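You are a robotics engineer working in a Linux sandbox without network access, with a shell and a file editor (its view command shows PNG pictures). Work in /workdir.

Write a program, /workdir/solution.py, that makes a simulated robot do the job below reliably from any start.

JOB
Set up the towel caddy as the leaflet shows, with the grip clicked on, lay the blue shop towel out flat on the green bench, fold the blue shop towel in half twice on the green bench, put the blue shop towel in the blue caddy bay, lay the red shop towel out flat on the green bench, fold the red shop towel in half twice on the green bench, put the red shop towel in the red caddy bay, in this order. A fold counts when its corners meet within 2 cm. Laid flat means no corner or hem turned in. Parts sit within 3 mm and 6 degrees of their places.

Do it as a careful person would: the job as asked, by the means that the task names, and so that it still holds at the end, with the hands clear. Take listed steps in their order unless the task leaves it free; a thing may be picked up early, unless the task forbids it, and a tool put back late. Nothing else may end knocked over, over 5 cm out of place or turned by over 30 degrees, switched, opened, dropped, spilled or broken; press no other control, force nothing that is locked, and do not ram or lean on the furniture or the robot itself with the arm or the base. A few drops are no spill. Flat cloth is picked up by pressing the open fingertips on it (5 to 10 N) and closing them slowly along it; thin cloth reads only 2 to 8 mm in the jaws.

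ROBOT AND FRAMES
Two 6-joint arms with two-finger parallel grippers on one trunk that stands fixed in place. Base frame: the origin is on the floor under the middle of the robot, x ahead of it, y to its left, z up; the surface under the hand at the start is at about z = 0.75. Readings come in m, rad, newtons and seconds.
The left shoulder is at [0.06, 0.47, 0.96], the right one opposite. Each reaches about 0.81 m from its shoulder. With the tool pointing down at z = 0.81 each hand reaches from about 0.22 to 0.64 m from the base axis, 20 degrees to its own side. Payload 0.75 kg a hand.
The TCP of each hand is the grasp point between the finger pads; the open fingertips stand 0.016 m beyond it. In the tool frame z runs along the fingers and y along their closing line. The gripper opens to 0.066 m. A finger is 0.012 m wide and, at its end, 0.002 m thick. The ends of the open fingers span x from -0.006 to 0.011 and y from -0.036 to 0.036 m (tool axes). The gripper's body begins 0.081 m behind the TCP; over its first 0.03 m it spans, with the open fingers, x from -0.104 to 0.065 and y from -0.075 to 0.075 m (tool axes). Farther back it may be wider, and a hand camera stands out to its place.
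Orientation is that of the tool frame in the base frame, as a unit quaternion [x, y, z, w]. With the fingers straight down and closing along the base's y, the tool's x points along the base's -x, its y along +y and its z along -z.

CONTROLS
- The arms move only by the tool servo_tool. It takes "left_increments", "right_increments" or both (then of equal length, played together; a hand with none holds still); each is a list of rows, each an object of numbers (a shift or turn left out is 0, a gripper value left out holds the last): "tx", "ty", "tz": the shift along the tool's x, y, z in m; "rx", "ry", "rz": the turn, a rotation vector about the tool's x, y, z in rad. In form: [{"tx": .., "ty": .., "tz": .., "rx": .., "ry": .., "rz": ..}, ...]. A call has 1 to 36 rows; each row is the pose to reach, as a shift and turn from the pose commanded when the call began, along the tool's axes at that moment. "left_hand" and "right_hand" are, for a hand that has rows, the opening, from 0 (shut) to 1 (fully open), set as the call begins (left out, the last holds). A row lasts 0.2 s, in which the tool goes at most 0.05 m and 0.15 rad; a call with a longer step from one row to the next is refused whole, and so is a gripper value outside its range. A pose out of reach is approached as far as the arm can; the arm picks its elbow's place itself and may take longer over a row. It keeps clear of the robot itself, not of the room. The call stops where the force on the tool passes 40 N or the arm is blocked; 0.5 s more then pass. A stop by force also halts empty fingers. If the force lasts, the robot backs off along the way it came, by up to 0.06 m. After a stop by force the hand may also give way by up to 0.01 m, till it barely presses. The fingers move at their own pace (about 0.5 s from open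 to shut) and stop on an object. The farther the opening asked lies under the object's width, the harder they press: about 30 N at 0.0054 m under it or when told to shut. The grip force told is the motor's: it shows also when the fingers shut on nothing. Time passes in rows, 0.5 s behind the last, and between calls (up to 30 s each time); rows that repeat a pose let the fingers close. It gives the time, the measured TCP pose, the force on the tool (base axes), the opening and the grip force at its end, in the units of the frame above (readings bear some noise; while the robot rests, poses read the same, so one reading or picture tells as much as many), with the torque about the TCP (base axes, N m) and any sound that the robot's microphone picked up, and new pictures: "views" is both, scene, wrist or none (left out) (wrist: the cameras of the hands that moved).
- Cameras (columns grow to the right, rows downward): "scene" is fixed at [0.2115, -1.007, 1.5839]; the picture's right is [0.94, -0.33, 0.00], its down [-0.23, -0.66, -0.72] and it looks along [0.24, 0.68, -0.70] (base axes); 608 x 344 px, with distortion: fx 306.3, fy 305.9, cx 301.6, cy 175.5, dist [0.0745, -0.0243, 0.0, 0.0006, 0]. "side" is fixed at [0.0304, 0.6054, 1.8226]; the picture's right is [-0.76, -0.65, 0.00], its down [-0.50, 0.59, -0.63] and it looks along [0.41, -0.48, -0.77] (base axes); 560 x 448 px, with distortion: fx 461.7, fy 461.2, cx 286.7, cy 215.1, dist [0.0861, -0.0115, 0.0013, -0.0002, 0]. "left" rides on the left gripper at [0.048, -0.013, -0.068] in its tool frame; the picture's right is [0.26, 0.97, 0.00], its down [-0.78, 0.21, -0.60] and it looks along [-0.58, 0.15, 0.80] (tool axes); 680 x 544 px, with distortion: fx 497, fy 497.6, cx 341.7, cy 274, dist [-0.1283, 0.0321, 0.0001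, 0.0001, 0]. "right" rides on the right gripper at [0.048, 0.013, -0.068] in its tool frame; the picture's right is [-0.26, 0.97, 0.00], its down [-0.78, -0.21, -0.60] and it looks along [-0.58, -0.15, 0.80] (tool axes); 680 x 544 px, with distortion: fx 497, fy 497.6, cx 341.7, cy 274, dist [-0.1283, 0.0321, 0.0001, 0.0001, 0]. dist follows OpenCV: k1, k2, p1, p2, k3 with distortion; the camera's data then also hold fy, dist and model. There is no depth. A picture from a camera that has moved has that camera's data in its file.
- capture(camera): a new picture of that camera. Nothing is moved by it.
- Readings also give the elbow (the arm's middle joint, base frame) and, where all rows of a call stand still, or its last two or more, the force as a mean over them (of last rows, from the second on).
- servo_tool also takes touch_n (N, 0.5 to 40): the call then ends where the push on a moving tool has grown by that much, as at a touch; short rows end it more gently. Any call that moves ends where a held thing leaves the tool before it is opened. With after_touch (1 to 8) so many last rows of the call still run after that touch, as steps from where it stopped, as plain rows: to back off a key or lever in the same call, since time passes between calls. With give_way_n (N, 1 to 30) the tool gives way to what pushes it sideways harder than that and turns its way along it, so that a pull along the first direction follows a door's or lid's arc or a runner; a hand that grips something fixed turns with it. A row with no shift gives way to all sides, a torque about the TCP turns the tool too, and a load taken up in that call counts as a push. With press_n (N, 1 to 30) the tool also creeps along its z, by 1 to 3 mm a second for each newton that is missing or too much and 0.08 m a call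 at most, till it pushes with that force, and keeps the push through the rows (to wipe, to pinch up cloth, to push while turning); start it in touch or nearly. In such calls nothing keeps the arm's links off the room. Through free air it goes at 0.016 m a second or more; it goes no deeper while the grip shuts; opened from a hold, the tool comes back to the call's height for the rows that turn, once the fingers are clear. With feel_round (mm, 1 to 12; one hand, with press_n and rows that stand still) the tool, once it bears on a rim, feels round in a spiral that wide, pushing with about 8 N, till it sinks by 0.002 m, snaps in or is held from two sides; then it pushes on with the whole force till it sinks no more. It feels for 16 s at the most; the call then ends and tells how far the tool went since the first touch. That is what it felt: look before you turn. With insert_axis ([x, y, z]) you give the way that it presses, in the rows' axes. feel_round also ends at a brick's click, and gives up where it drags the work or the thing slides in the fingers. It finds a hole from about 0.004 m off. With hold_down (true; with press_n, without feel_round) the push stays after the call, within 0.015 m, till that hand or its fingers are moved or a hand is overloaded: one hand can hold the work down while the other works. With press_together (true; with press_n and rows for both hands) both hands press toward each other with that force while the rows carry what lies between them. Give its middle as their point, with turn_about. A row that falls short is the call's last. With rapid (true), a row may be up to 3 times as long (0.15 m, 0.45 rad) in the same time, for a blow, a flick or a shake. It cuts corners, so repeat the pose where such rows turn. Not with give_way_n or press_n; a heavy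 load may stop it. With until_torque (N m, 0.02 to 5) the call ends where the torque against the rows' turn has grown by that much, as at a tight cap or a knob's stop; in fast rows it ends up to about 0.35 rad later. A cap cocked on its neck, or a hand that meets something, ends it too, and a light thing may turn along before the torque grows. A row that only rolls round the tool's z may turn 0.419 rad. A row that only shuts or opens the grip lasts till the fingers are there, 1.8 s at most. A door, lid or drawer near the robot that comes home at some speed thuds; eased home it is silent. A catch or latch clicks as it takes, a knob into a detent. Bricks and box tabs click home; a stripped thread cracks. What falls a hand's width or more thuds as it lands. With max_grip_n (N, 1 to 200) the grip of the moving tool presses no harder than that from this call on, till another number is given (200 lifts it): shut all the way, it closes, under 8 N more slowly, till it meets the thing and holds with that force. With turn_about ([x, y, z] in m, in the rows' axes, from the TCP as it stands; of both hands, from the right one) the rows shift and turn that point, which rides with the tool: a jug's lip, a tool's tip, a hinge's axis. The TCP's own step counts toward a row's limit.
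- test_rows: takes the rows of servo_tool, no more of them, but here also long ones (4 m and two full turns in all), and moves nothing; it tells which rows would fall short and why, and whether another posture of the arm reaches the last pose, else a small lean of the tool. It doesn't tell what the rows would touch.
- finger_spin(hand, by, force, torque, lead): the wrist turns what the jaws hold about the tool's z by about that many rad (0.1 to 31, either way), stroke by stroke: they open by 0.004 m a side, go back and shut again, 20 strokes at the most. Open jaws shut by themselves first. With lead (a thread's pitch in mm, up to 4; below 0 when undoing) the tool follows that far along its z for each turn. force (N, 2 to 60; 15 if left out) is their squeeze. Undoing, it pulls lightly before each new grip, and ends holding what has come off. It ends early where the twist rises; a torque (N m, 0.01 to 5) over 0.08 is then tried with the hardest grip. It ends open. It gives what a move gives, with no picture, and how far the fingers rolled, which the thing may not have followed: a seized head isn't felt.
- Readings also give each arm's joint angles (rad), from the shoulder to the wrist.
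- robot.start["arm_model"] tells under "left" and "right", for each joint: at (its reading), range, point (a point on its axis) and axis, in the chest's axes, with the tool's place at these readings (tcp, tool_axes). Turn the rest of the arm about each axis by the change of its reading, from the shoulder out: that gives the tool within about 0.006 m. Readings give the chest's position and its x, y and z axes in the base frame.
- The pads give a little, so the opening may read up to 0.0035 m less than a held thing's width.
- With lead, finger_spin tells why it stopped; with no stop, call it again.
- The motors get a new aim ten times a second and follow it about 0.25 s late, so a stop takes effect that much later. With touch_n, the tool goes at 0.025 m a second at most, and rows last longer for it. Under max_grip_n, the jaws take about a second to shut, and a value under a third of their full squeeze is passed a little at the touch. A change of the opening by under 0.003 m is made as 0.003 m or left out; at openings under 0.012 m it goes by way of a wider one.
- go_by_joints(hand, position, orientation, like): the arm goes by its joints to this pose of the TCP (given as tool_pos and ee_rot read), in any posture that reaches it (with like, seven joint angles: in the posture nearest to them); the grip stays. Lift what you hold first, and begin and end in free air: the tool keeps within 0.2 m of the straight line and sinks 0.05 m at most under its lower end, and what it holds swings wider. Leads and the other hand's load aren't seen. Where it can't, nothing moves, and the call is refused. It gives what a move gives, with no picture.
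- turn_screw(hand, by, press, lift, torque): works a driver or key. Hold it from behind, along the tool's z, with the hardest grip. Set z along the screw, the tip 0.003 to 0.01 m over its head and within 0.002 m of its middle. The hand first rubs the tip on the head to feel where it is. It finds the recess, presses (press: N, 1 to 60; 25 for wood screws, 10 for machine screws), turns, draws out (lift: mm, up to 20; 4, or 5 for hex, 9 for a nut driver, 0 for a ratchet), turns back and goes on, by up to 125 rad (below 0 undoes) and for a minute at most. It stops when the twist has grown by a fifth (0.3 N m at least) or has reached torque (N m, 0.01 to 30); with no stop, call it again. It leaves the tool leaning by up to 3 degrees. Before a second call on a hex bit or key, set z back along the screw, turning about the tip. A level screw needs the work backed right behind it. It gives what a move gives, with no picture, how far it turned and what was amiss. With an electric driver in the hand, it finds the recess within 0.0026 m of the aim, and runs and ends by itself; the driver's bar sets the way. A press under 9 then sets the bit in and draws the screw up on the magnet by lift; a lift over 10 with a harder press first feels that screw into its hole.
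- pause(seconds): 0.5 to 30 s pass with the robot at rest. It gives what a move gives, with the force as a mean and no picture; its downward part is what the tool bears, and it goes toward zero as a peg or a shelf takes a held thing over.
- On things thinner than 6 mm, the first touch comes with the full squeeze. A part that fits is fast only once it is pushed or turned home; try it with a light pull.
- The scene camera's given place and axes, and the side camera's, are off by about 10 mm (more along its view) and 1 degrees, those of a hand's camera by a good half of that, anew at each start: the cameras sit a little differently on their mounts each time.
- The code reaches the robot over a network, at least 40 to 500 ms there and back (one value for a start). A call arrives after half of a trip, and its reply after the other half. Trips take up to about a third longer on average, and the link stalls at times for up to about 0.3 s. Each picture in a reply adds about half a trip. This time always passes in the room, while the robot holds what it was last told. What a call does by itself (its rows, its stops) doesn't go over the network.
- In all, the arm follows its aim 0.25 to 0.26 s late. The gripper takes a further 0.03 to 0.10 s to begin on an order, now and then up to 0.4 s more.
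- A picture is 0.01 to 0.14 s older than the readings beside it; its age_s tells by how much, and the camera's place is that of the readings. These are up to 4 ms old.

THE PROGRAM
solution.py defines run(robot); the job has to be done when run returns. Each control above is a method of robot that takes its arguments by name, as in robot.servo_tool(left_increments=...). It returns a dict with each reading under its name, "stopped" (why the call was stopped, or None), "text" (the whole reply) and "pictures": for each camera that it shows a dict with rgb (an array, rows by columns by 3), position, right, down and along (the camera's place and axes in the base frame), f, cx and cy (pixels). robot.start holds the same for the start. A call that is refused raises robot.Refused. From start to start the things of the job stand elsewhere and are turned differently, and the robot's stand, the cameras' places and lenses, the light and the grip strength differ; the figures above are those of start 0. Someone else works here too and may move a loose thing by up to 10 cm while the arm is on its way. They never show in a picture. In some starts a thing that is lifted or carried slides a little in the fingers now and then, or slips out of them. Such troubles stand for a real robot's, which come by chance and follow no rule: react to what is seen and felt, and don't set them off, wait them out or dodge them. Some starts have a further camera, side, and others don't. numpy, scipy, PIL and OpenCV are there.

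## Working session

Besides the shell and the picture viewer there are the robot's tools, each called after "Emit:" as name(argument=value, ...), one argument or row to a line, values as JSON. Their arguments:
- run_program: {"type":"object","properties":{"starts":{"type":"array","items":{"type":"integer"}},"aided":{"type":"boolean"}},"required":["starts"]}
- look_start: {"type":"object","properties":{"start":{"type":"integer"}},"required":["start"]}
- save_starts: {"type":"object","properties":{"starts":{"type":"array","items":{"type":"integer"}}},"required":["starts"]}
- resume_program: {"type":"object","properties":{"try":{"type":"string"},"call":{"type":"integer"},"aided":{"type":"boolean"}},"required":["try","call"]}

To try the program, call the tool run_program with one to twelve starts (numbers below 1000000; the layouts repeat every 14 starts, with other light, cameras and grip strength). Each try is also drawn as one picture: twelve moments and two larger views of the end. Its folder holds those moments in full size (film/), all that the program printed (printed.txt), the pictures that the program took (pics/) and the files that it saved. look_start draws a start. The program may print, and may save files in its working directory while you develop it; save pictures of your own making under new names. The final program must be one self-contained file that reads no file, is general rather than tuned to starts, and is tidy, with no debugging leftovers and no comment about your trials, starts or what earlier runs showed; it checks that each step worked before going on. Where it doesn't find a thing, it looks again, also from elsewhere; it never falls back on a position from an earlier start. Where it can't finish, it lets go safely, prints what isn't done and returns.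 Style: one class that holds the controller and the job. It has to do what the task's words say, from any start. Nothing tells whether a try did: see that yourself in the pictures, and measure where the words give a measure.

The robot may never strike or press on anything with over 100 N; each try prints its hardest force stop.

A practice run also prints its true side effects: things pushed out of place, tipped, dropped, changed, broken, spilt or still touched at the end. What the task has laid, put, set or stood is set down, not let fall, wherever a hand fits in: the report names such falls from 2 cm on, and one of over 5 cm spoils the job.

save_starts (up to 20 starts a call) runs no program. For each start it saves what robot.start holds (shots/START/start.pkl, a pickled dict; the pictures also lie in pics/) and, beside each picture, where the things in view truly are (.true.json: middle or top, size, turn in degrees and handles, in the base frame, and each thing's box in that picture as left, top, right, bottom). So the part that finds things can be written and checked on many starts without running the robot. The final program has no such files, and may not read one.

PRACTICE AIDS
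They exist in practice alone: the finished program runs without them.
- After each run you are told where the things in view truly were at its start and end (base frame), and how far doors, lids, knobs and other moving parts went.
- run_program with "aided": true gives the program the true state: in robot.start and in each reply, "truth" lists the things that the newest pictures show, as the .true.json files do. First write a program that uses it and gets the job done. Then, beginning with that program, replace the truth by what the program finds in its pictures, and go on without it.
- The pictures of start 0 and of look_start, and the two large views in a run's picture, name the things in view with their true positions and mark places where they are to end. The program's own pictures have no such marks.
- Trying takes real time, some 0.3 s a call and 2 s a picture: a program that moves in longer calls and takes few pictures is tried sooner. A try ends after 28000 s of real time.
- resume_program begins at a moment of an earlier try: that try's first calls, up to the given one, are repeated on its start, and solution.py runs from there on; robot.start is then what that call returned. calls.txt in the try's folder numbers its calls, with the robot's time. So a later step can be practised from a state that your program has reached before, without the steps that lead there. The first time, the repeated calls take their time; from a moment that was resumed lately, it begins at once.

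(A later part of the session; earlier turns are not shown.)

```bash
cd /workdir && ls && wc -l src/*
```

```text
__pycache__
an.py
an2.py
an3.py
an4.py
an5.py
an6.py
an7.py
an8.py
base.py
build.py
cal.pkl
cal2.pkl
dev.py
devrun.py
dry.py
dry2.py
ed.py
exp1.py
exp2.py
exp3.py
exp4.py
exp5.py
exp6.py
exp7.py
fits.pkl
full.py
job.py
lf.sh
lg.sh
mont.py
p7_old.txt
p7_old2.txt
pairs.pkl
pics
pri.pkl
rm.py
runs
seen.pkl
sh.py
shots
so.py
solution.py
src
src_061
ss.py
start0
sv.py
sw.py
t1.py
t10.py
t11.py
t12.py
t13.py
t14.py
t15.py
t16.py
t17.py
t18.py
t19.py
t2.py
t20.py
t21.py
t22.py
t23.py
t24.py
t25.py
t26.py
t27.py
t28.py
t29.py
t3.py
t30.py
t31.py
t32.py
t33.py
t34.py
t35.py
t36.py
t37.py
t38.py
t39.py
t4.py
t5.py
t6.py
t7.py
t8.py
t9.py
v
vis.py
wm.py
   188 src/p0_head.py
    82 src/p1_init.py
   184 src/p2_motion.py
   199 src/p3_vision.py
   125 src/p4_calib.py
   306 src/p5_caddy.py
   143 src/p6_towel_vision.py
   564 src/p7_towel.py
  1791 total
```

```bash
cd /workdir && cat src/p0_head* src/p7_towel*
```

```text
"""Sets up the towel caddy, then flattens, folds and stows the two shop towels.

World coordinates are the robot's base frame. The caddy's frame has its origin on the bench
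under the caddy's middle, u along the caddy toward the RED bay, v to the left and z up.
A pose is a pair (position, rotation matrix).
"""
import itertools
from types import SimpleNamespace

import cv2
import numpy as np
from scipy import ndimage
from scipy.optimize import least_squares
from scipy.spatial.transform import Rotation

HANDS = ("left", "right")
UP = np.array([0.0, 0.0, 1.0])
BENCH_Z = 0.75
JAW = 0.066                      # full opening
FINGERTIP = np.array([0.0039, 0.0, 0.0155])
PAD = FINGERTIP - [0, 0, 0.006]  # where a held part pivots

# Arm: the six live joints among the seven readings, and how stiffly their motors hold (N m/rad).
JOINTS = [0, 1, 3, 4, 5, 6]
STIFFNESS = np.array([80.0, 135.0, 200.0, 30.0, 60.0, 12.0])
ROW_TIME, ROW_SHIFT, ROW_TURN, MAX_ROWS = 0.2, 0.049, 0.147, 36

# Where the hands wait, and their views of the caddy for calibration: the TCP's offset from the
# caddy's middle (m), then yaw, pitch and roll (degrees).
PARKED = {"left": (0.27, 0.40, 1.05), "right": (0.27, -0.45, 1.08)}
CADDY_VIEWS = {
    "right": [(0.04, -0.08, 0.21, 85, 12, 10), (0.01, -0.08, 0.22, 70, -5, 35), (-0.09, 0.12, 0.25, 70, -40, -35),
              (-0.18, 0.04, 0.19, 5, 35, 10), (-0.09, 0.23, 0.20, -30, 30, -35), (-0.01, 0.14, 0.19, -55, 0, -35),
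              (0.06, -0.03, 0.34, -110, -40, -25), (-0.14, -0.01, 0.24, -105, -35, 40)],
    "left": [(0.03, 0.48, 0.22, -120, 40, 35), (-0.10, 0.46, 0.38, -125, 10, 50), (-0.15, 0.33, 0.29, -120, -25, 40),
             (-0.01, 0.39, 0.19, -60, 40, -50), (-0.13, 0.27, 0.27, 0, -35, -50), (-0.13, 0.38, 0.24, 0, -10, -50)]}

# How far the joints' zeros, the camera's place and turn and the shoulder's place and tilt may be off.
CALIBRATION_SPREAD = [0.015] * 3 + [0.06, 0.04, 0.04] + [0.01] * 3 + [0.015] * 3 + [0.005, 0.005, 0.002] + [0.006] * 2

# The caddy, in its own frame.
CADDY_U, CADDY_V, RIM, FLOOR = 0.206, 0.101, 0.045, 0.006
LABELS = {"red": 0.094, "blue": -0.100}
SPARE_SLOT = (0.190, 0.0, FLOOR)

# Looks at the caddy: the place (u, v), the camera's distance and the hand's yaw and pitch (degrees).
SURVEYS = [[(0.10, 0, 0.30, 0, -5), (-0.04, 0, 0.30, 0, -50), (-0.10, 0, 0.28, 0, -28)],
           [(0.08, 0, 0.33, 90, -20), (-0.08, 0, 0.33, 90, -20), (0, 0, 0.33, -80, -20), (0.16, 0, 0.25, 0, -15)],
           [(0, 0, 0.36, 0, -30), (-0.1, 0.2, 0.33, 0, -25), (0.12, 0.2, 0.33, 0, -10), (-0.1, -0.17, 0.3, 0, -25),
            (0.1, -0.17, 0.3, 0, -10)]]
STANDING = [0.01, 0.01, 0.0002, 0.002, 0.002, 0.1]      # how far a standing part may be from a guess

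# The parts, in the leaflet's order. Each is a plate across the caddy with its origin in the middle of
# its foot: half of its outline (v, z), its thickness and how its edges are rounded. hold is the height
# of the fingertips on it and entry its height over the seat where it first meets the caddy. It goes in
# leaning toward +u or -u, so that one edge catches while it slides in from beside its place.
CLIP = dict(outline=[(0.025, 0), (0.025, 0.040)], thick=0.015, rounded=0.0005, hold=0.029, by_ends=True,
            entry=0.030, notch=0.008, feel=2, push=8)
DIVIDER = SimpleNamespace(
    name="divider", colour="brown", outline=[(0.094, 0), (0.094, 0.039), (0.045, 0.060), (0.030, 0.060), (0.030, 0.072)],
    thick=0.008, rounded=0.0, hold=0.050, by_ends=False, pitch=0.0, seat=(0, 0, FLOOR), pause=0.05, entry=0.039,
    notch=0.0, lean=0.26, beside=-0.0025, feel=4, push=4, view=(0.0, 0, 0.27, 0, 5))
GRIP = SimpleNamespace(
    name="grip", colour="grey", outline=[(0.042, 0), (0.042, 0.026)], thick=0.020, rounded=0.003, hold=0.010,
    by_ends=False, pitch=0.0, seat=(0, 0, 0.066), pause=0.0, entry=0.012, notch=0.0, lean=-0.26, beside=-0.003,
    feel=4, push=28, view=(0.02, 0, 0.27, 0, 5))
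PARTS = [DIVIDER, GRIP,
         SimpleNamespace(name="red clip", colour="red", pitch=0.1, seat=(0.203, 0, 0.015), pause=-0.17, lean=-0.26,
                         beside=-0.003, view=(0.15, 0, 0.22, 0, 0), **CLIP),
         SimpleNamespace(name="blue clip", colour="blue", pitch=-0.3, seat=(-0.203, 0, 0.015), pause=0.0, lean=0.26,
                         beside=0.003, view=(-0.15, 0, 0.22, 170, 0), **CLIP)]

# The towels: their side, and the middle of the place where they are laid out and folded.
SIDE = 0.276
WORK = np.array([0.405, -0.015, BENCH_Z])
TOWEL_PLACES = [(0.40, 0.25), WORK[:2], (0.62, 0.05), (0.62, 0.38), (0.28, 0.42), (0.40, -0.38)]
TOWEL_VIEWS = [("right", (0.3, -0.45)), ("left", (0.3, 0.45)), ("left", (-0.5, 0.0))]
INSET = 0.011                    # from a towel's side to the hand on its hem
CURL = 0.008                     # how far a flat corner may seem to fall short

# Ways of held cloth, along the direction in which it is laid. A hem: its run from the middle of the work
# place and its height. A towel that hangs from its middle, for each fold: run and height as shares of the
# hanging length. LEANS is how far the fingers trail there, so that both halves land alike.
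LIFT = [(-0.075, 0.22), (-0.135, 0.31), (-0.17, 0.30)]
LAY = [(-0.17, 0.27), (-0.12, 0.25), (-0.06, 0.22), (0.0, 0.16), (0.055, 0.085), (0.095, 0.035), (0.135, 0.006)]
DRAPES = [[(0.0, 1.2), (0.16, 1.06), (0.56, 0.97), (0.97, 0.85), (1.33, 0.63), (1.69, 0.33), (1.97, 0.06)],
          [(0.0, 1.27), (0.19, 1.12), (0.67, 1.01), (1.25, 0.87), (1.63, 0.65), (1.97, 0.35), (2.2, 0.07)]]
LEANS = np.array([0.8, 0.8, 0.8, 0.7, 0.5, 0.25, 0.1])
TUNE = SimpleNamespace(bites=(0.040, 0.066), insets=(0.020, 0.020), way=1, lean=1.0, shift=0.0,
                       scoop=0.054, tilt=0.05, force=4, release=0.6, steps=14, passes=3, redo=False, until=3,
                       edge=0.005, inset=0.011, flip=1, over=0.005, slack=0.0005)

# Where a folded towel waits beside the caddy (v), the way of its spine from there over the caddy's side
# into the bay (v, z), and the looks at the bays.
STAGE = 0.225
STOW = [(0.185, 0.03), (0.15, 0.058), (0.10, 0.064), (0.06, 0.058), (0.025, 0.042), (-0.003, 0.024), (-0.026, 0.013)]
BAY_VIEWS = {colour: [(u, 0, 0.33, 90, -35), (u, 0, 0.33, -135, -35)] for colour, u in LABELS.items()}


class JobError(Exception):
    """A step could not be finished."""


def turn(vector):
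    """Rotation matrix of a rotation vector."""
    return cv2.Rodrigues(np.asarray(vector, float))[0]


def turn_of(matrix):
    """Rotation vector of a rotation matrix."""
    return Rotation.from_matrix(matrix).as_rotvec()


def unit(vector):
    vector = np.asarray(vector, float)
    return vector / (np.linalg.norm(vector, axis=-1, keepdims=True) + 1e-12)


def wrap(angle):
    return (angle + np.pi) % (2 * np.pi) - np.pi


def heading(angle):
    return np.array([np.cos(angle), np.sin(angle), 0.0])


def bearing(vector):
    return float(np.arctan2(vector[1], vector[0]))


def at(point, height):
    """The point above the bench at this height."""
    return np.array([point[0], point[1], BENCH_Z + height])


def hand_down(yaw, pitch=0.0, roll=0.0):
    """Fingers down, the camera looking toward yaw; pitch leans them ahead, roll to the left."""
    return turn([0, 0, yaw]) @ turn([0, -pitch, 0]) @ turn([roll, 0, 0]) @ np.diag([-1.0, 1.0, -1.0])


def fingertips_at(point, rotation):
    """The tool's pose that puts the fingertips at the point."""
    return np.asarray(point, float) - rotation @ FINGERTIP, rotation


def fingertips_of(pose):
    return pose[0] + pose[1] @ FINGERTIP


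def fingertips_over(point, rotation, height=0.0):
    """The tool's pose with the fingertips over the point and their lowest corner at this height."""
    return fingertips_at(at(point, height + 0.005 * abs(rotation[2, 0])), rotation)


def body_of(pose):
    """The corners of a box round the gripper's body."""
    return pose[0] + np.array(list(itertools.product((-0.105, 0.07), (-0.075, 0.075), (-0.081, -0.14)))) @ pose[1].T


def placed(u=0.0, v=0.0, z=0.0):
    return np.array([u, v, z], float), np.eye(3)


def raised(pose, height):
    return pose[0] + height * UP, pose[1]


def compose(a, b):
    return a[0] + a[1] @ b[0], a[1] @ b[1]


def invert(a):
    return -a[1].T @ a[0], a[1].T


def blend(a, b, share):
    return a[0] + share * (b[0] - a[0]), turn(share * turn_of(b[1] @ a[1].T)) @ a[1]


def nudge(pose, step):
    """The pose shifted and turned in place by a six-vector in the outer frame."""
    return pose[0] + step[:3], turn(step[3:]) @ pose[1]


def gap(a, b):
    """The six-vector that nudges pose a into pose b."""
    return np.r_[b[0] - a[0], turn_of(b[1] @ a[1].T)]


    # -------------------------------------------------------------- handling a towel

    def can_work(self, hand, pose):
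        """Whether the hand can be at this pose near the bench, clear of the room and of the robot's body."""
        return self.clear_of_room(pose) and body_of(pose)[:, 0].min() > 0.165 and self.posture(hand, pose) is not None

    def holds_cloth(self, hand):
        return 0.0009 < self.width(hand) < 0.02

    def half_span(self, hands):
        """Half the distance between the fingertips of these hands."""
        tips = [fingertips_of(self.pose(hand)) for hand in hands]
        return np.linalg.norm(tips[0] - tips[-1]) / 2

    def approach(self, towel, poses, opening):
        """Brings the hands over their poses, by way of a look. Tells whether the towel is still as it was."""
        middle = np.mean([pose[0] for pose in poses.values()], 0)
        for hand in HANDS:
            if hand not in poses:
                self.park(hand)
        for hand, pose in poses.items():
            self.jump(hand, (pose[0] + 0.08 * UP + 0.02 * unit(pose[0] - middle), pose[1]))
        self.move({hand: raised(pose, 0.07) for hand, pose in poses.items()}, grip=dict.fromkeys(poses, opening))
        return all(self.unmoved(towel, self.look(hand), fingertips_of(pose)) for hand, pose in poses.items())

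    def touch_down(self, poses, force):
        """Lowers the fingertips onto the cloth at the poses and presses them on it."""
        self.move({hand: raised(pose, 0.025) for hand, pose in poses.items()})
        push = np.outer([0, 0, 0, 0.4, 0.8, 1], -force * UP)
        self.follow({hand: [raised(pose, z) for z in (0.016, 0.007, 0.002, 0, 0, 0)] for hand, pose in poses.items()},
                    forces=dict.fromkeys(poses, push))

    def let_go(self, hands, opening=0.45):
        """Opens the hands by stages and lifts them off the cloth."""
        self.follow({hand: [self.arms[hand].goal] * 3 for hand in hands}, grip=dict.fromkeys(hands, opening))
        self.follow({hand: [raised(self.arms[hand].goal, z) for z in (0.005, 0.01)] for hand in hands})
        self.move({hand: [self.arms[hand].goal[0] + z * UP for z in (0.005, 0.08)] for hand in hands}, speed=0.1,
                  grip=dict.fromkeys(hands, 1.0))

    def slide_towel(self, towel, point, goal, angle):
        """Slides the towel under two fingertips so that it turns by the angle and its point comes to the goal.

        Returns it as it then lies.
        """
        depth = ndimage.distance_transform_edt(towel.inner)
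        deep = towel.points[depth > 0.6 * depth.max()]
        middle = at(deep[np.argmin(np.linalg.norm(deep - towel.centre, axis=1))], 0)
        axis = bearing(np.linalg.eigh(np.cov(towel.points[towel.inner][:, :2].T))[1][:, 1])
        end, options = goal + turn(angle * UP) @ (middle - point), []

        def least_leaning(hand, yaw, share):
            poses = (fingertips_over(middle + share * (end - middle), hand_down(yaw + share * angle, pitch), 0.002)
                     for pitch in (0, 0.12, -0.12, 0.24, -0.24, 0.36, -0.36))
            return next((pose for pose in poses if self.can_work(hand, pose) and self.can_work(hand, raised(pose, 0.1))), None)

        for hand, yaw in itertools.product(HANDS, axis + np.arange(8) * np.pi / 4):
            path = list(itertools.takewhile(bool, (least_leaning(hand, yaw, k / 12) for k in range(13))))
            rolls = np.array([self.posture(hand, pose)[5] for pose in path])
            path = path[:min([len(path), *(np.flatnonzero(np.abs(np.diff(rolls)) > 1) + 1)])]
            if len(path) > 1:
                awkward = 0.9 * np.cos(yaw - axis) ** 2 + 0.1 * np.abs(rolls).max() + 10 * max(1 + pose[1][2, 2] for pose in path)
                options.append((len(path) - awkward, hand, path))
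        if not options:
            return towel
        _, hand, path = max(options, key=lambda option: option[0])
        if self.approach(towel, {hand: path[0]}, 1.0):
            self.move({hand: raised(path[0], 0.03)})
            for level in (0.018, 0.012, 0.006, 0.0):
                self.follow({hand: [raised(path[0], level)] * 2}, forces={hand: -2 * UP})
                height = self.pose(hand)[0][2] - path[0][0][2]
                if height > level + 0.001:
                    break
            self.log("slide", hand, len(path), np.degrees(angle), level, height)
            self.move({hand: [raised(pose, max(level, height - 0.001)) for pose in path]}, speed=0.1, rest=1,
                      forces={hand: -3 * UP})
            self.move({hand: self.pose(hand)[0] + 0.09 * UP})
            self.laid = turn(angle * (len(path) - 1) / 12 * UP) @ self.laid
        return self.find_towel(towel.colour, fingertips_of(self.pose(hand)))

    @staticmethod
    def grip_pose(grip, inside=0.0, height=0.0, tilt=0.0):
        """The tool's pose with its fingertips this far inward of the grip's point; tilt points them inward."""
        rotation = turn(tilt * np.cross(grip.inward, UP)) @ hand_down(bearing(grip.along), grip.pitch)
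        return fingertips_over(grip.point + inside * grip.inward, rotation, grip.point[2] - BENCH_Z + height)

    def plan_grips(self, spots, least=0.0, sweep=0.0):
        """Grips at spots, given for each hand as a point, the way the hand faces and the way into the cloth.

        Each hand leans as little as it may. None if the hands cannot be there together.
        """
        choices = [[grip for pitch in np.arange(least, 0.76, 0.05)
                    for grip in [SimpleNamespace(point=point, along=along, inward=inward, pitch=pitch)]
                    if all(self.can_work(hand, self.grip_pose(grip, *off)) for off in itertools.product({0, -sweep}, (0, 0.09)))]
                   for hand, (point, along, inward) in spots.items()]
        ways = np.array([heading(angle) for angle in np.arange(0, np.pi, 0.2)]).T
        for grips in sorted(itertools.product(*choices), key=lambda grips: sum(grip.pitch ** 2 for grip in grips)):
            spans = [body_of(self.grip_pose(grip)) @ ways for grip in grips]
            if len(grips) == 1 or (spans[0].min(0) - spans[1].max(0)).max() > 0.005:
                return dict(zip(spots, grips))
        return None

    def plan_tow(self, routes):
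        """The poses of shut fingertips that press on the cloth along routes of points, as far as they can go."""
< truncated lines 293-478 >
..., way and np.clip(turn_for(*corners), -1.15, 1.15))
        for _ in range(3):
            corners, way = self.choose_hem(towel, boldness, way) or (None, 0)
            if not corners:
                break
            grips = self.grips_on_hem(corners, way)
            if grips:
                return towel, grips, way
            if towel.area > 0.04:
                towel, corners = self.stretch(towel, corners, way)
                return towel, corners and self.grips_on_hem(corners, way), way
            middle = (corners[0].point + corners[1].point) / 2
            towel = self.slide_towel(towel, middle, WORK + [0.045 * way - 0.03, 0, 0], turn_for(*corners))
        return self.tease(towel, self.chance.permutation(self.corners_of(towel)[:3])), None, 0

    def spread(self, towel, boldness):
        """Takes the towel by a hem and lays it out, or does what makes that possible. Returns it as it then lies.

        boldness is how far chance may overrule the choice of the hem.
        """
        grips, way, plies = self.grip_in_caddy(towel), 1, 8
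        if not grips:
            (towel, grips, way), plies = self.offer_hem(towel, boldness), 1
        if not grips:
            return towel
        place = towel.centre
        if self.pinch(towel, grips, 0.032, plies):
            self.lay_out(grips, way)
            place = WORK
        self.let_go(list(grips))
        return self.find_towel(towel.colour, place)

    def square_of(self, towel, width):
        """The towel's corners, from the far right one anticlockwise with a side of this width as the far one,
        and the turn that would square it to the robot."""
        quad = self.quad_of(towel)
        sides = np.roll(quad.corners, -1, 0) - quad.corners
        angles = [wrap(np.pi / 2 - bearing(sides[k] - sides[k - 2])) for k in range(4)]
        far = min(range(4), key=lambda k: abs(angles[k]) + 9 * (abs(quad.sides[k] - width) > 0.06))
        return np.roll(quad.corners, -far, 0), angles[far]

    def smooth(self, towel, far):
        """Strokes the two near or far corners of the spread towel outward. Returns it as it then lies."""
        far_right, far_left, near_left, near_right = self.square_of(towel, SIDE)[0]
        pair, spots = (far_left, far_right) if far else (near_left, near_right), {}
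        for hand, corner, other in zip(HANDS, pair, pair[::-1]):
            along = unit(other - corner)
            across = unit(towel.centre - corner - (towel.centre - corner) @ along * along)
            inward, along = np.cos(0.6) * across + np.sin(0.6) * along, np.cos(0.6) * along - np.sin(0.6) * across
            spots[hand] = (corner + 0.003 * along + 0.048 * inward, along, inward)
        grips = self.plan_grips(spots, 0.35 if far else 0.1, JAW / 2)
        self.log("smooth", grips and [grip.pitch for grip in grips.values()])
        if grips and self.approach(towel, {hand: self.grip_pose(grip) for hand, grip in grips.items()}, 0.0):
            self.sweep(grips, np.linspace(0.004, 0.064, 6), -0.015, 3)
            self.move({hand: self.pose(hand)[0] + 0.08 * UP for hand in HANDS}, speed=0.15)
        return self.find_towel(towel.colour, towel.centre)

    def skew_of(self, towel):
        """How far the spread towel's far hem lies to the left of its near one."""
        squared = towel.points[towel.inner] @ turn(self.square_of(towel, SIDE)[1] * UP).T
        return 12 * np.cov(squared[:, :2].T)[0, 1] / SIDE

    def shear(self, towel, change):
        """Draws the ends of a diagonal apart till the skew has changed by so much. Returns the towel as it then lies."""
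        far_right, far_left, near_left, near_right = self.square_of(towel, SIDE)[0]
        ends = (far_left, near_right) if change > 0 else (near_left, far_right)
        ways = dict(zip(HANDS, np.outer([1, -1], unit(ends[0] - ends[1]))))
        paths = self.plan_tow({hand: end - np.outer([0.034, 0.022], ways[hand]) for hand, end in zip(HANDS, ends)})
        if not paths:
            return self.slide_towel(towel, towel.centre, WORK, 0.0)
        poses = {hand: path[0] for hand, path in paths.items()}
        if self.approach(towel, poses, 0.0):
            self.touch_down(poses, 5)
            start = self.half_span(HANDS)
            for pull in np.arange(0.003, 0.018, 0.0015):
                self.follow({hand: [nudge(pose, np.r_[pull * ways[hand], 0, 0, 0])] for hand, pose in poses.items()},
                            forces=dict.fromkeys(HANDS, -5 * UP))
                if self.half_span(HANDS) - start > abs(change) / 8 ** 0.5 + TUNE.slack:
                    break
            self.log("sheared", change * 1000, pull * 1000, (self.half_span(HANDS) - start) * 1000)
            self.move({hand: self.pose(hand)[0] + 0.08 * UP for hand in HANDS}, speed=0.15)
        return self.find_towel(towel.colour, towel.centre)

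    def neaten(self, towel):
        """Smooths the spread towel's corners and pulls it square. Returns it as it then lies.

        Cloth springs back part of the way, so the squaring is overdone a little.
        """
        wished = -TUNE.over * np.sign(self.skew_of(towel))
        self.log("skew", self.skew_of(towel) * 1000)
        for far in (False, True):
            towel = self.smooth(towel, far)
        for _ in range(2):
            quad = self.quad_of(towel)
            if quad.curls.max() > CURL:
                towel = self.smooth(towel, quad.corners[quad.curls.argmax()][0] > towel.centre[0])
        for _ in range(2):
            change = wished - self.skew_of(towel)
            self.log("skew", self.skew_of(towel) * 1000)
            if self.folds_of(towel) == 0 and abs(change) > 0.003:
                towel = self.shear(towel, change)
        self.log("skew", self.skew_of(towel) * 1000)
        return towel

    def fold(self, towel, folds):
        """Folds the towel in half, or first slides it to where that can be done. Returns it as it then lies.

        Both hands pinch up its middle, so that the halves hang side by side, and draw them down onto the bench.
        """
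        (far_right, far_left, near_left, near_right), angle = self.square_of(towel, SIDE / (folds + 1))
        way, spots = TUNE.way if folds else -np.sign(self.laid[0]), []
        if folds and self.laid @ heading(-angle) < 0:
            return self.slide_towel(towel, towel.centre, WORK, wrap(angle + np.pi))
        for side, far, near in ((-1, far_left, near_left), (1, far_right, near_right)):
            ahead = unit(far - near)
            inward = side * np.cross(UP, ahead)
            spot = (far + near) / 2 + 0.03 * inward
            before, behind, beside = (self.span_of(towel, spot, axis) for axis in (ahead, -ahead, -inward))
            creased = -way * (2 * TUNE.shift if folds else np.clip(SIDE - before - behind, 0, 0.008))
            spots.append(spot + (before - behind + creased) / 2 * ahead + (TUNE.insets[folds] - beside) * inward)
            self.log("spans", before * 1000, behind * 1000, beside * 1000, spots[-1] * 1000)
        left, right = spots
        along = unit(right - left)
        ahead = np.cross(UP, along)
        grips = self.plan_grips({"left": (left, along, ahead), "right": (right, -along, ahead)}, 0.35)
        if not grips or abs(angle) > 0.4:
            return self.slide_towel(towel, towel.centre, WORK, angle)
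        middle, length, place = (left + right) / 2, SIDE / 2 - 0.014 * (folds + 1), towel.centre
        square, start = turn((-np.pi / 2 - bearing(along)) * UP), 0.395 - way * 0.115
        stops = []
        for (run, height), most in zip(DRAPES[folds], LEANS * (TUNE.lean if folds else 1)):
            for lean in np.r_[most:0:-0.1, 0]:
                poses = {hand: fingertips_over((start + way * length * run, WORK[1], 0) + square @ (grip.point - middle),
                                               turn([0, way * lean, 0]) @ square @ self.grip_pose(grip)[1], length * height)
                         for hand, grip in grips.items()}
                if all(self.can_work(hand, pose) for hand, pose in poses.items()):
                    break
            stops.append(poses)
        if self.pinch(towel, grips, TUNE.bites[folds], folds + 1):
            self.truth("pinched")
            self.carry({hand: [self.grip_pose(grip, 0, 0.06), self.grip_pose(grip, 0, DRAPES[folds][0][1] * length)]
                        for hand, grip in grips.items()}, 0.12)
            self.hold(HANDS, 2)
            self.truth("plumb")
            self.carry({hand: [stops[0][hand]] for hand in HANDS}, 0.12)
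            self.hold(HANDS, 2)
            self.truth("hanging")
            self.carry({hand: [stop[hand] for stop in stops[1:]] for hand in HANDS}, 0.12)
            self.log("widths", [self.width(hand) for hand in HANDS])
            self.laid = way * heading(0.0 if folds else -np.pi / 2 * TUNE.flip)
            place = (start + way * (length * DRAPES[folds][-1][0] - SIDE / 4), WORK[1])
        self.let_go(HANDS, 0.25)
        return self.find_towel(towel.colour, place)

    def stow(self, towel):
        """Scoops up the folded towel by its spine and draws it over the caddy's side into its bay, or first
        slides it to where that can be done. Returns it as it then lies, or None once it is in the bay."""
        self.park("left")
        self.survey(BAY_VIEWS[towel.colour][:1])
        corners, angle = self.square_of(towel, SIDE / 2)
        inward = min((heading(k * np.pi / 2 - angle) for k in range(4)), key=lambda way: way @ self.laid)
        stage = compose(self.caddy, placed(LABELS[towel.colour], STAGE))[0]
        angle = wrap(bearing(self.caddy[1][:, 1]) - bearing(inward))
        point = towel.centre + (TUNE.scoop - self.span_of(towel, towel.centre, -inward)) * inward
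        grips = self.plan_grips({"right": (at(point, 0.003), np.cross(inward, UP), inward)}, 0.0, JAW / 2)
        self.log("stage", angle, (towel.centre - stage) * 1000, bool(grips))
        if not grips or abs(angle) > 0.2 or np.linalg.norm(towel.centre - stage) > 0.025:
            return self.slide_towel(towel, towel.centre, stage, angle)
        grip, wide = grips["right"], min(TUNE.scoop + 0.01, 0.064)
        if self.approach(towel, {"right": self.grip_pose(grip, -wide / 2)}, wide / JAW):
            self.sweep(grips, np.linspace(wide, 0.01, 6), TUNE.tilt, TUNE.force)
            self.truth("scooped")
            if self.holds_cloth("right"):
                route = [compose(self.caddy, fingertips_at((LABELS[towel.colour], v, z), hand_down(0.0))) for v, z in STOW]
                self.carry({"right": route[:3]}, 0.07)
                self.truth("on rim")
                self.carry({"right": route[3:]}, 0.07)
                self.truth("in bay")
                self.log("width", self.width("right"))
        self.let_go(["right"], TUNE.release)
        return None if self.is_stowed(towel.colour) else self.find_towel(towel.colour, stage)

    def is_stowed(self, colour):
        """Whether the towel lies folded within its bay."""
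        self.park("left")
        views = self.survey(BAY_VIEWS[colour])
        middle = compose(self.caddy, placed(LABELS[colour]))[0]
        towel = self.outline_towel(colour, views, middle, FLOOR + 0.006)
        if not towel:
            return False
        self.seen(towel, views)
        u, v, _ = np.abs((towel.outline - middle) @ self.caddy[1]).max(0)
        return self.folds_of(towel) == 2 and u < 0.099 and v < CADDY_V

    def put_away(self, colour):
        """Lays the towel out, folds it twice and stows it. What comes next is read from how it lies."""
        towel, folds, tries, neat = self.find_towel(colour), None, 0, False
        for _ in range(TUNE.steps):
            seen = self.folds_of(towel)
            if folds is not None and seen not in (folds, folds + 1) and not TUNE.redo and folds:
                break
            folds = seen if seen == 0 or (folds is not None and seen in (folds, folds + 1)) else None
            self.log("STATE", colour, folds)
            self.mark(f"{colour}_{self.robot.n}")
            try:
                if folds is None:
                    if tries > TUNE.passes:
                        break
                    tries, neat = tries + 1, False
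                    towel = self.spread(towel, 0.3 * max(0, tries - 5))
                elif folds == 0 and not neat:
                    towel, neat = self.neaten(towel), True
                elif folds >= TUNE.until:
                    return
                elif folds < 2:
                    towel = self.fold(towel, folds)
                else:
                    towel = self.stow(towel)
                    if not towel:
                        return
            except (JobError, self.robot.Refused) as trouble:
                self.log("TROUBLE", trouble)
                self.set_down()
                towel = self.find_towel(colour, towel.centre)
        raise JobError(f"the {colour} towel is not folded and stowed")

    def set_down(self):
        """Lowers whatever cloth the hands hold, lets it go and takes them out of the way."""
        holding = [hand for hand in HANDS if self.holds_cloth(hand)]
        for hand in holding:
            pose = self.pose(hand)
            u, v, _ = np.abs((fingertips_of(pose) - self.caddy[0]) @ self.caddy[1])
            lowest = BENCH_Z + 0.015 + RIM * (u < CADDY_U + 0.04 and v < CADDY_V + 0.04)
            self.try_move(hand, raised(pose, min(0.0, lowest - fingertips_of(pose)[2])))
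        for hand in holding:
            self.hold([hand], 2, grip={hand: 0.5})
        for hand in HANDS:
            if self.pose(hand)[0][2] < BENCH_Z + 0.1:
                self.try_move(hand, raised(self.pose(hand), 0.07))
            self.park(hand)

    def try_move(self, hand, pose):
        """Moves as far toward the pose as the hand can reach."""
        start = self.pose(hand)
        for share in (1.0, 0.7, 0.4):
            try:
                return self.move({hand: blend(start, pose, share)}, 0.1)
            except (JobError, self.robot.Refused):
                continue
        return None

    # ------------------------------------------------------------------------- job

    def retire(self, hand):
        """Sets down whatever the hand still holds and takes it out of the way."""
        self.move({hand: self.pose(hand)[0] + 0.05 * UP})
        self.park(hand)

    def run(self):
        steps = [("find the caddy", self.calibrate), ("set up the caddy", self.set_up_caddy),
                 ("put away the blue towel", lambda: self.put_away("blue")),
                 ("put away the red towel", lambda: self.put_away("red"))]
        while steps:
            try:
                steps[0][1]()
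            except (JobError, self.robot.Refused) as trouble:
                print(f"Stopped: {trouble}. Not done: {', '.join(name for name, _ in steps)}.")
                break
            steps.pop(0)
        for hand in HANDS:
            self.park(hand)


def run(robot):
    TowelJob(robot).run()
```

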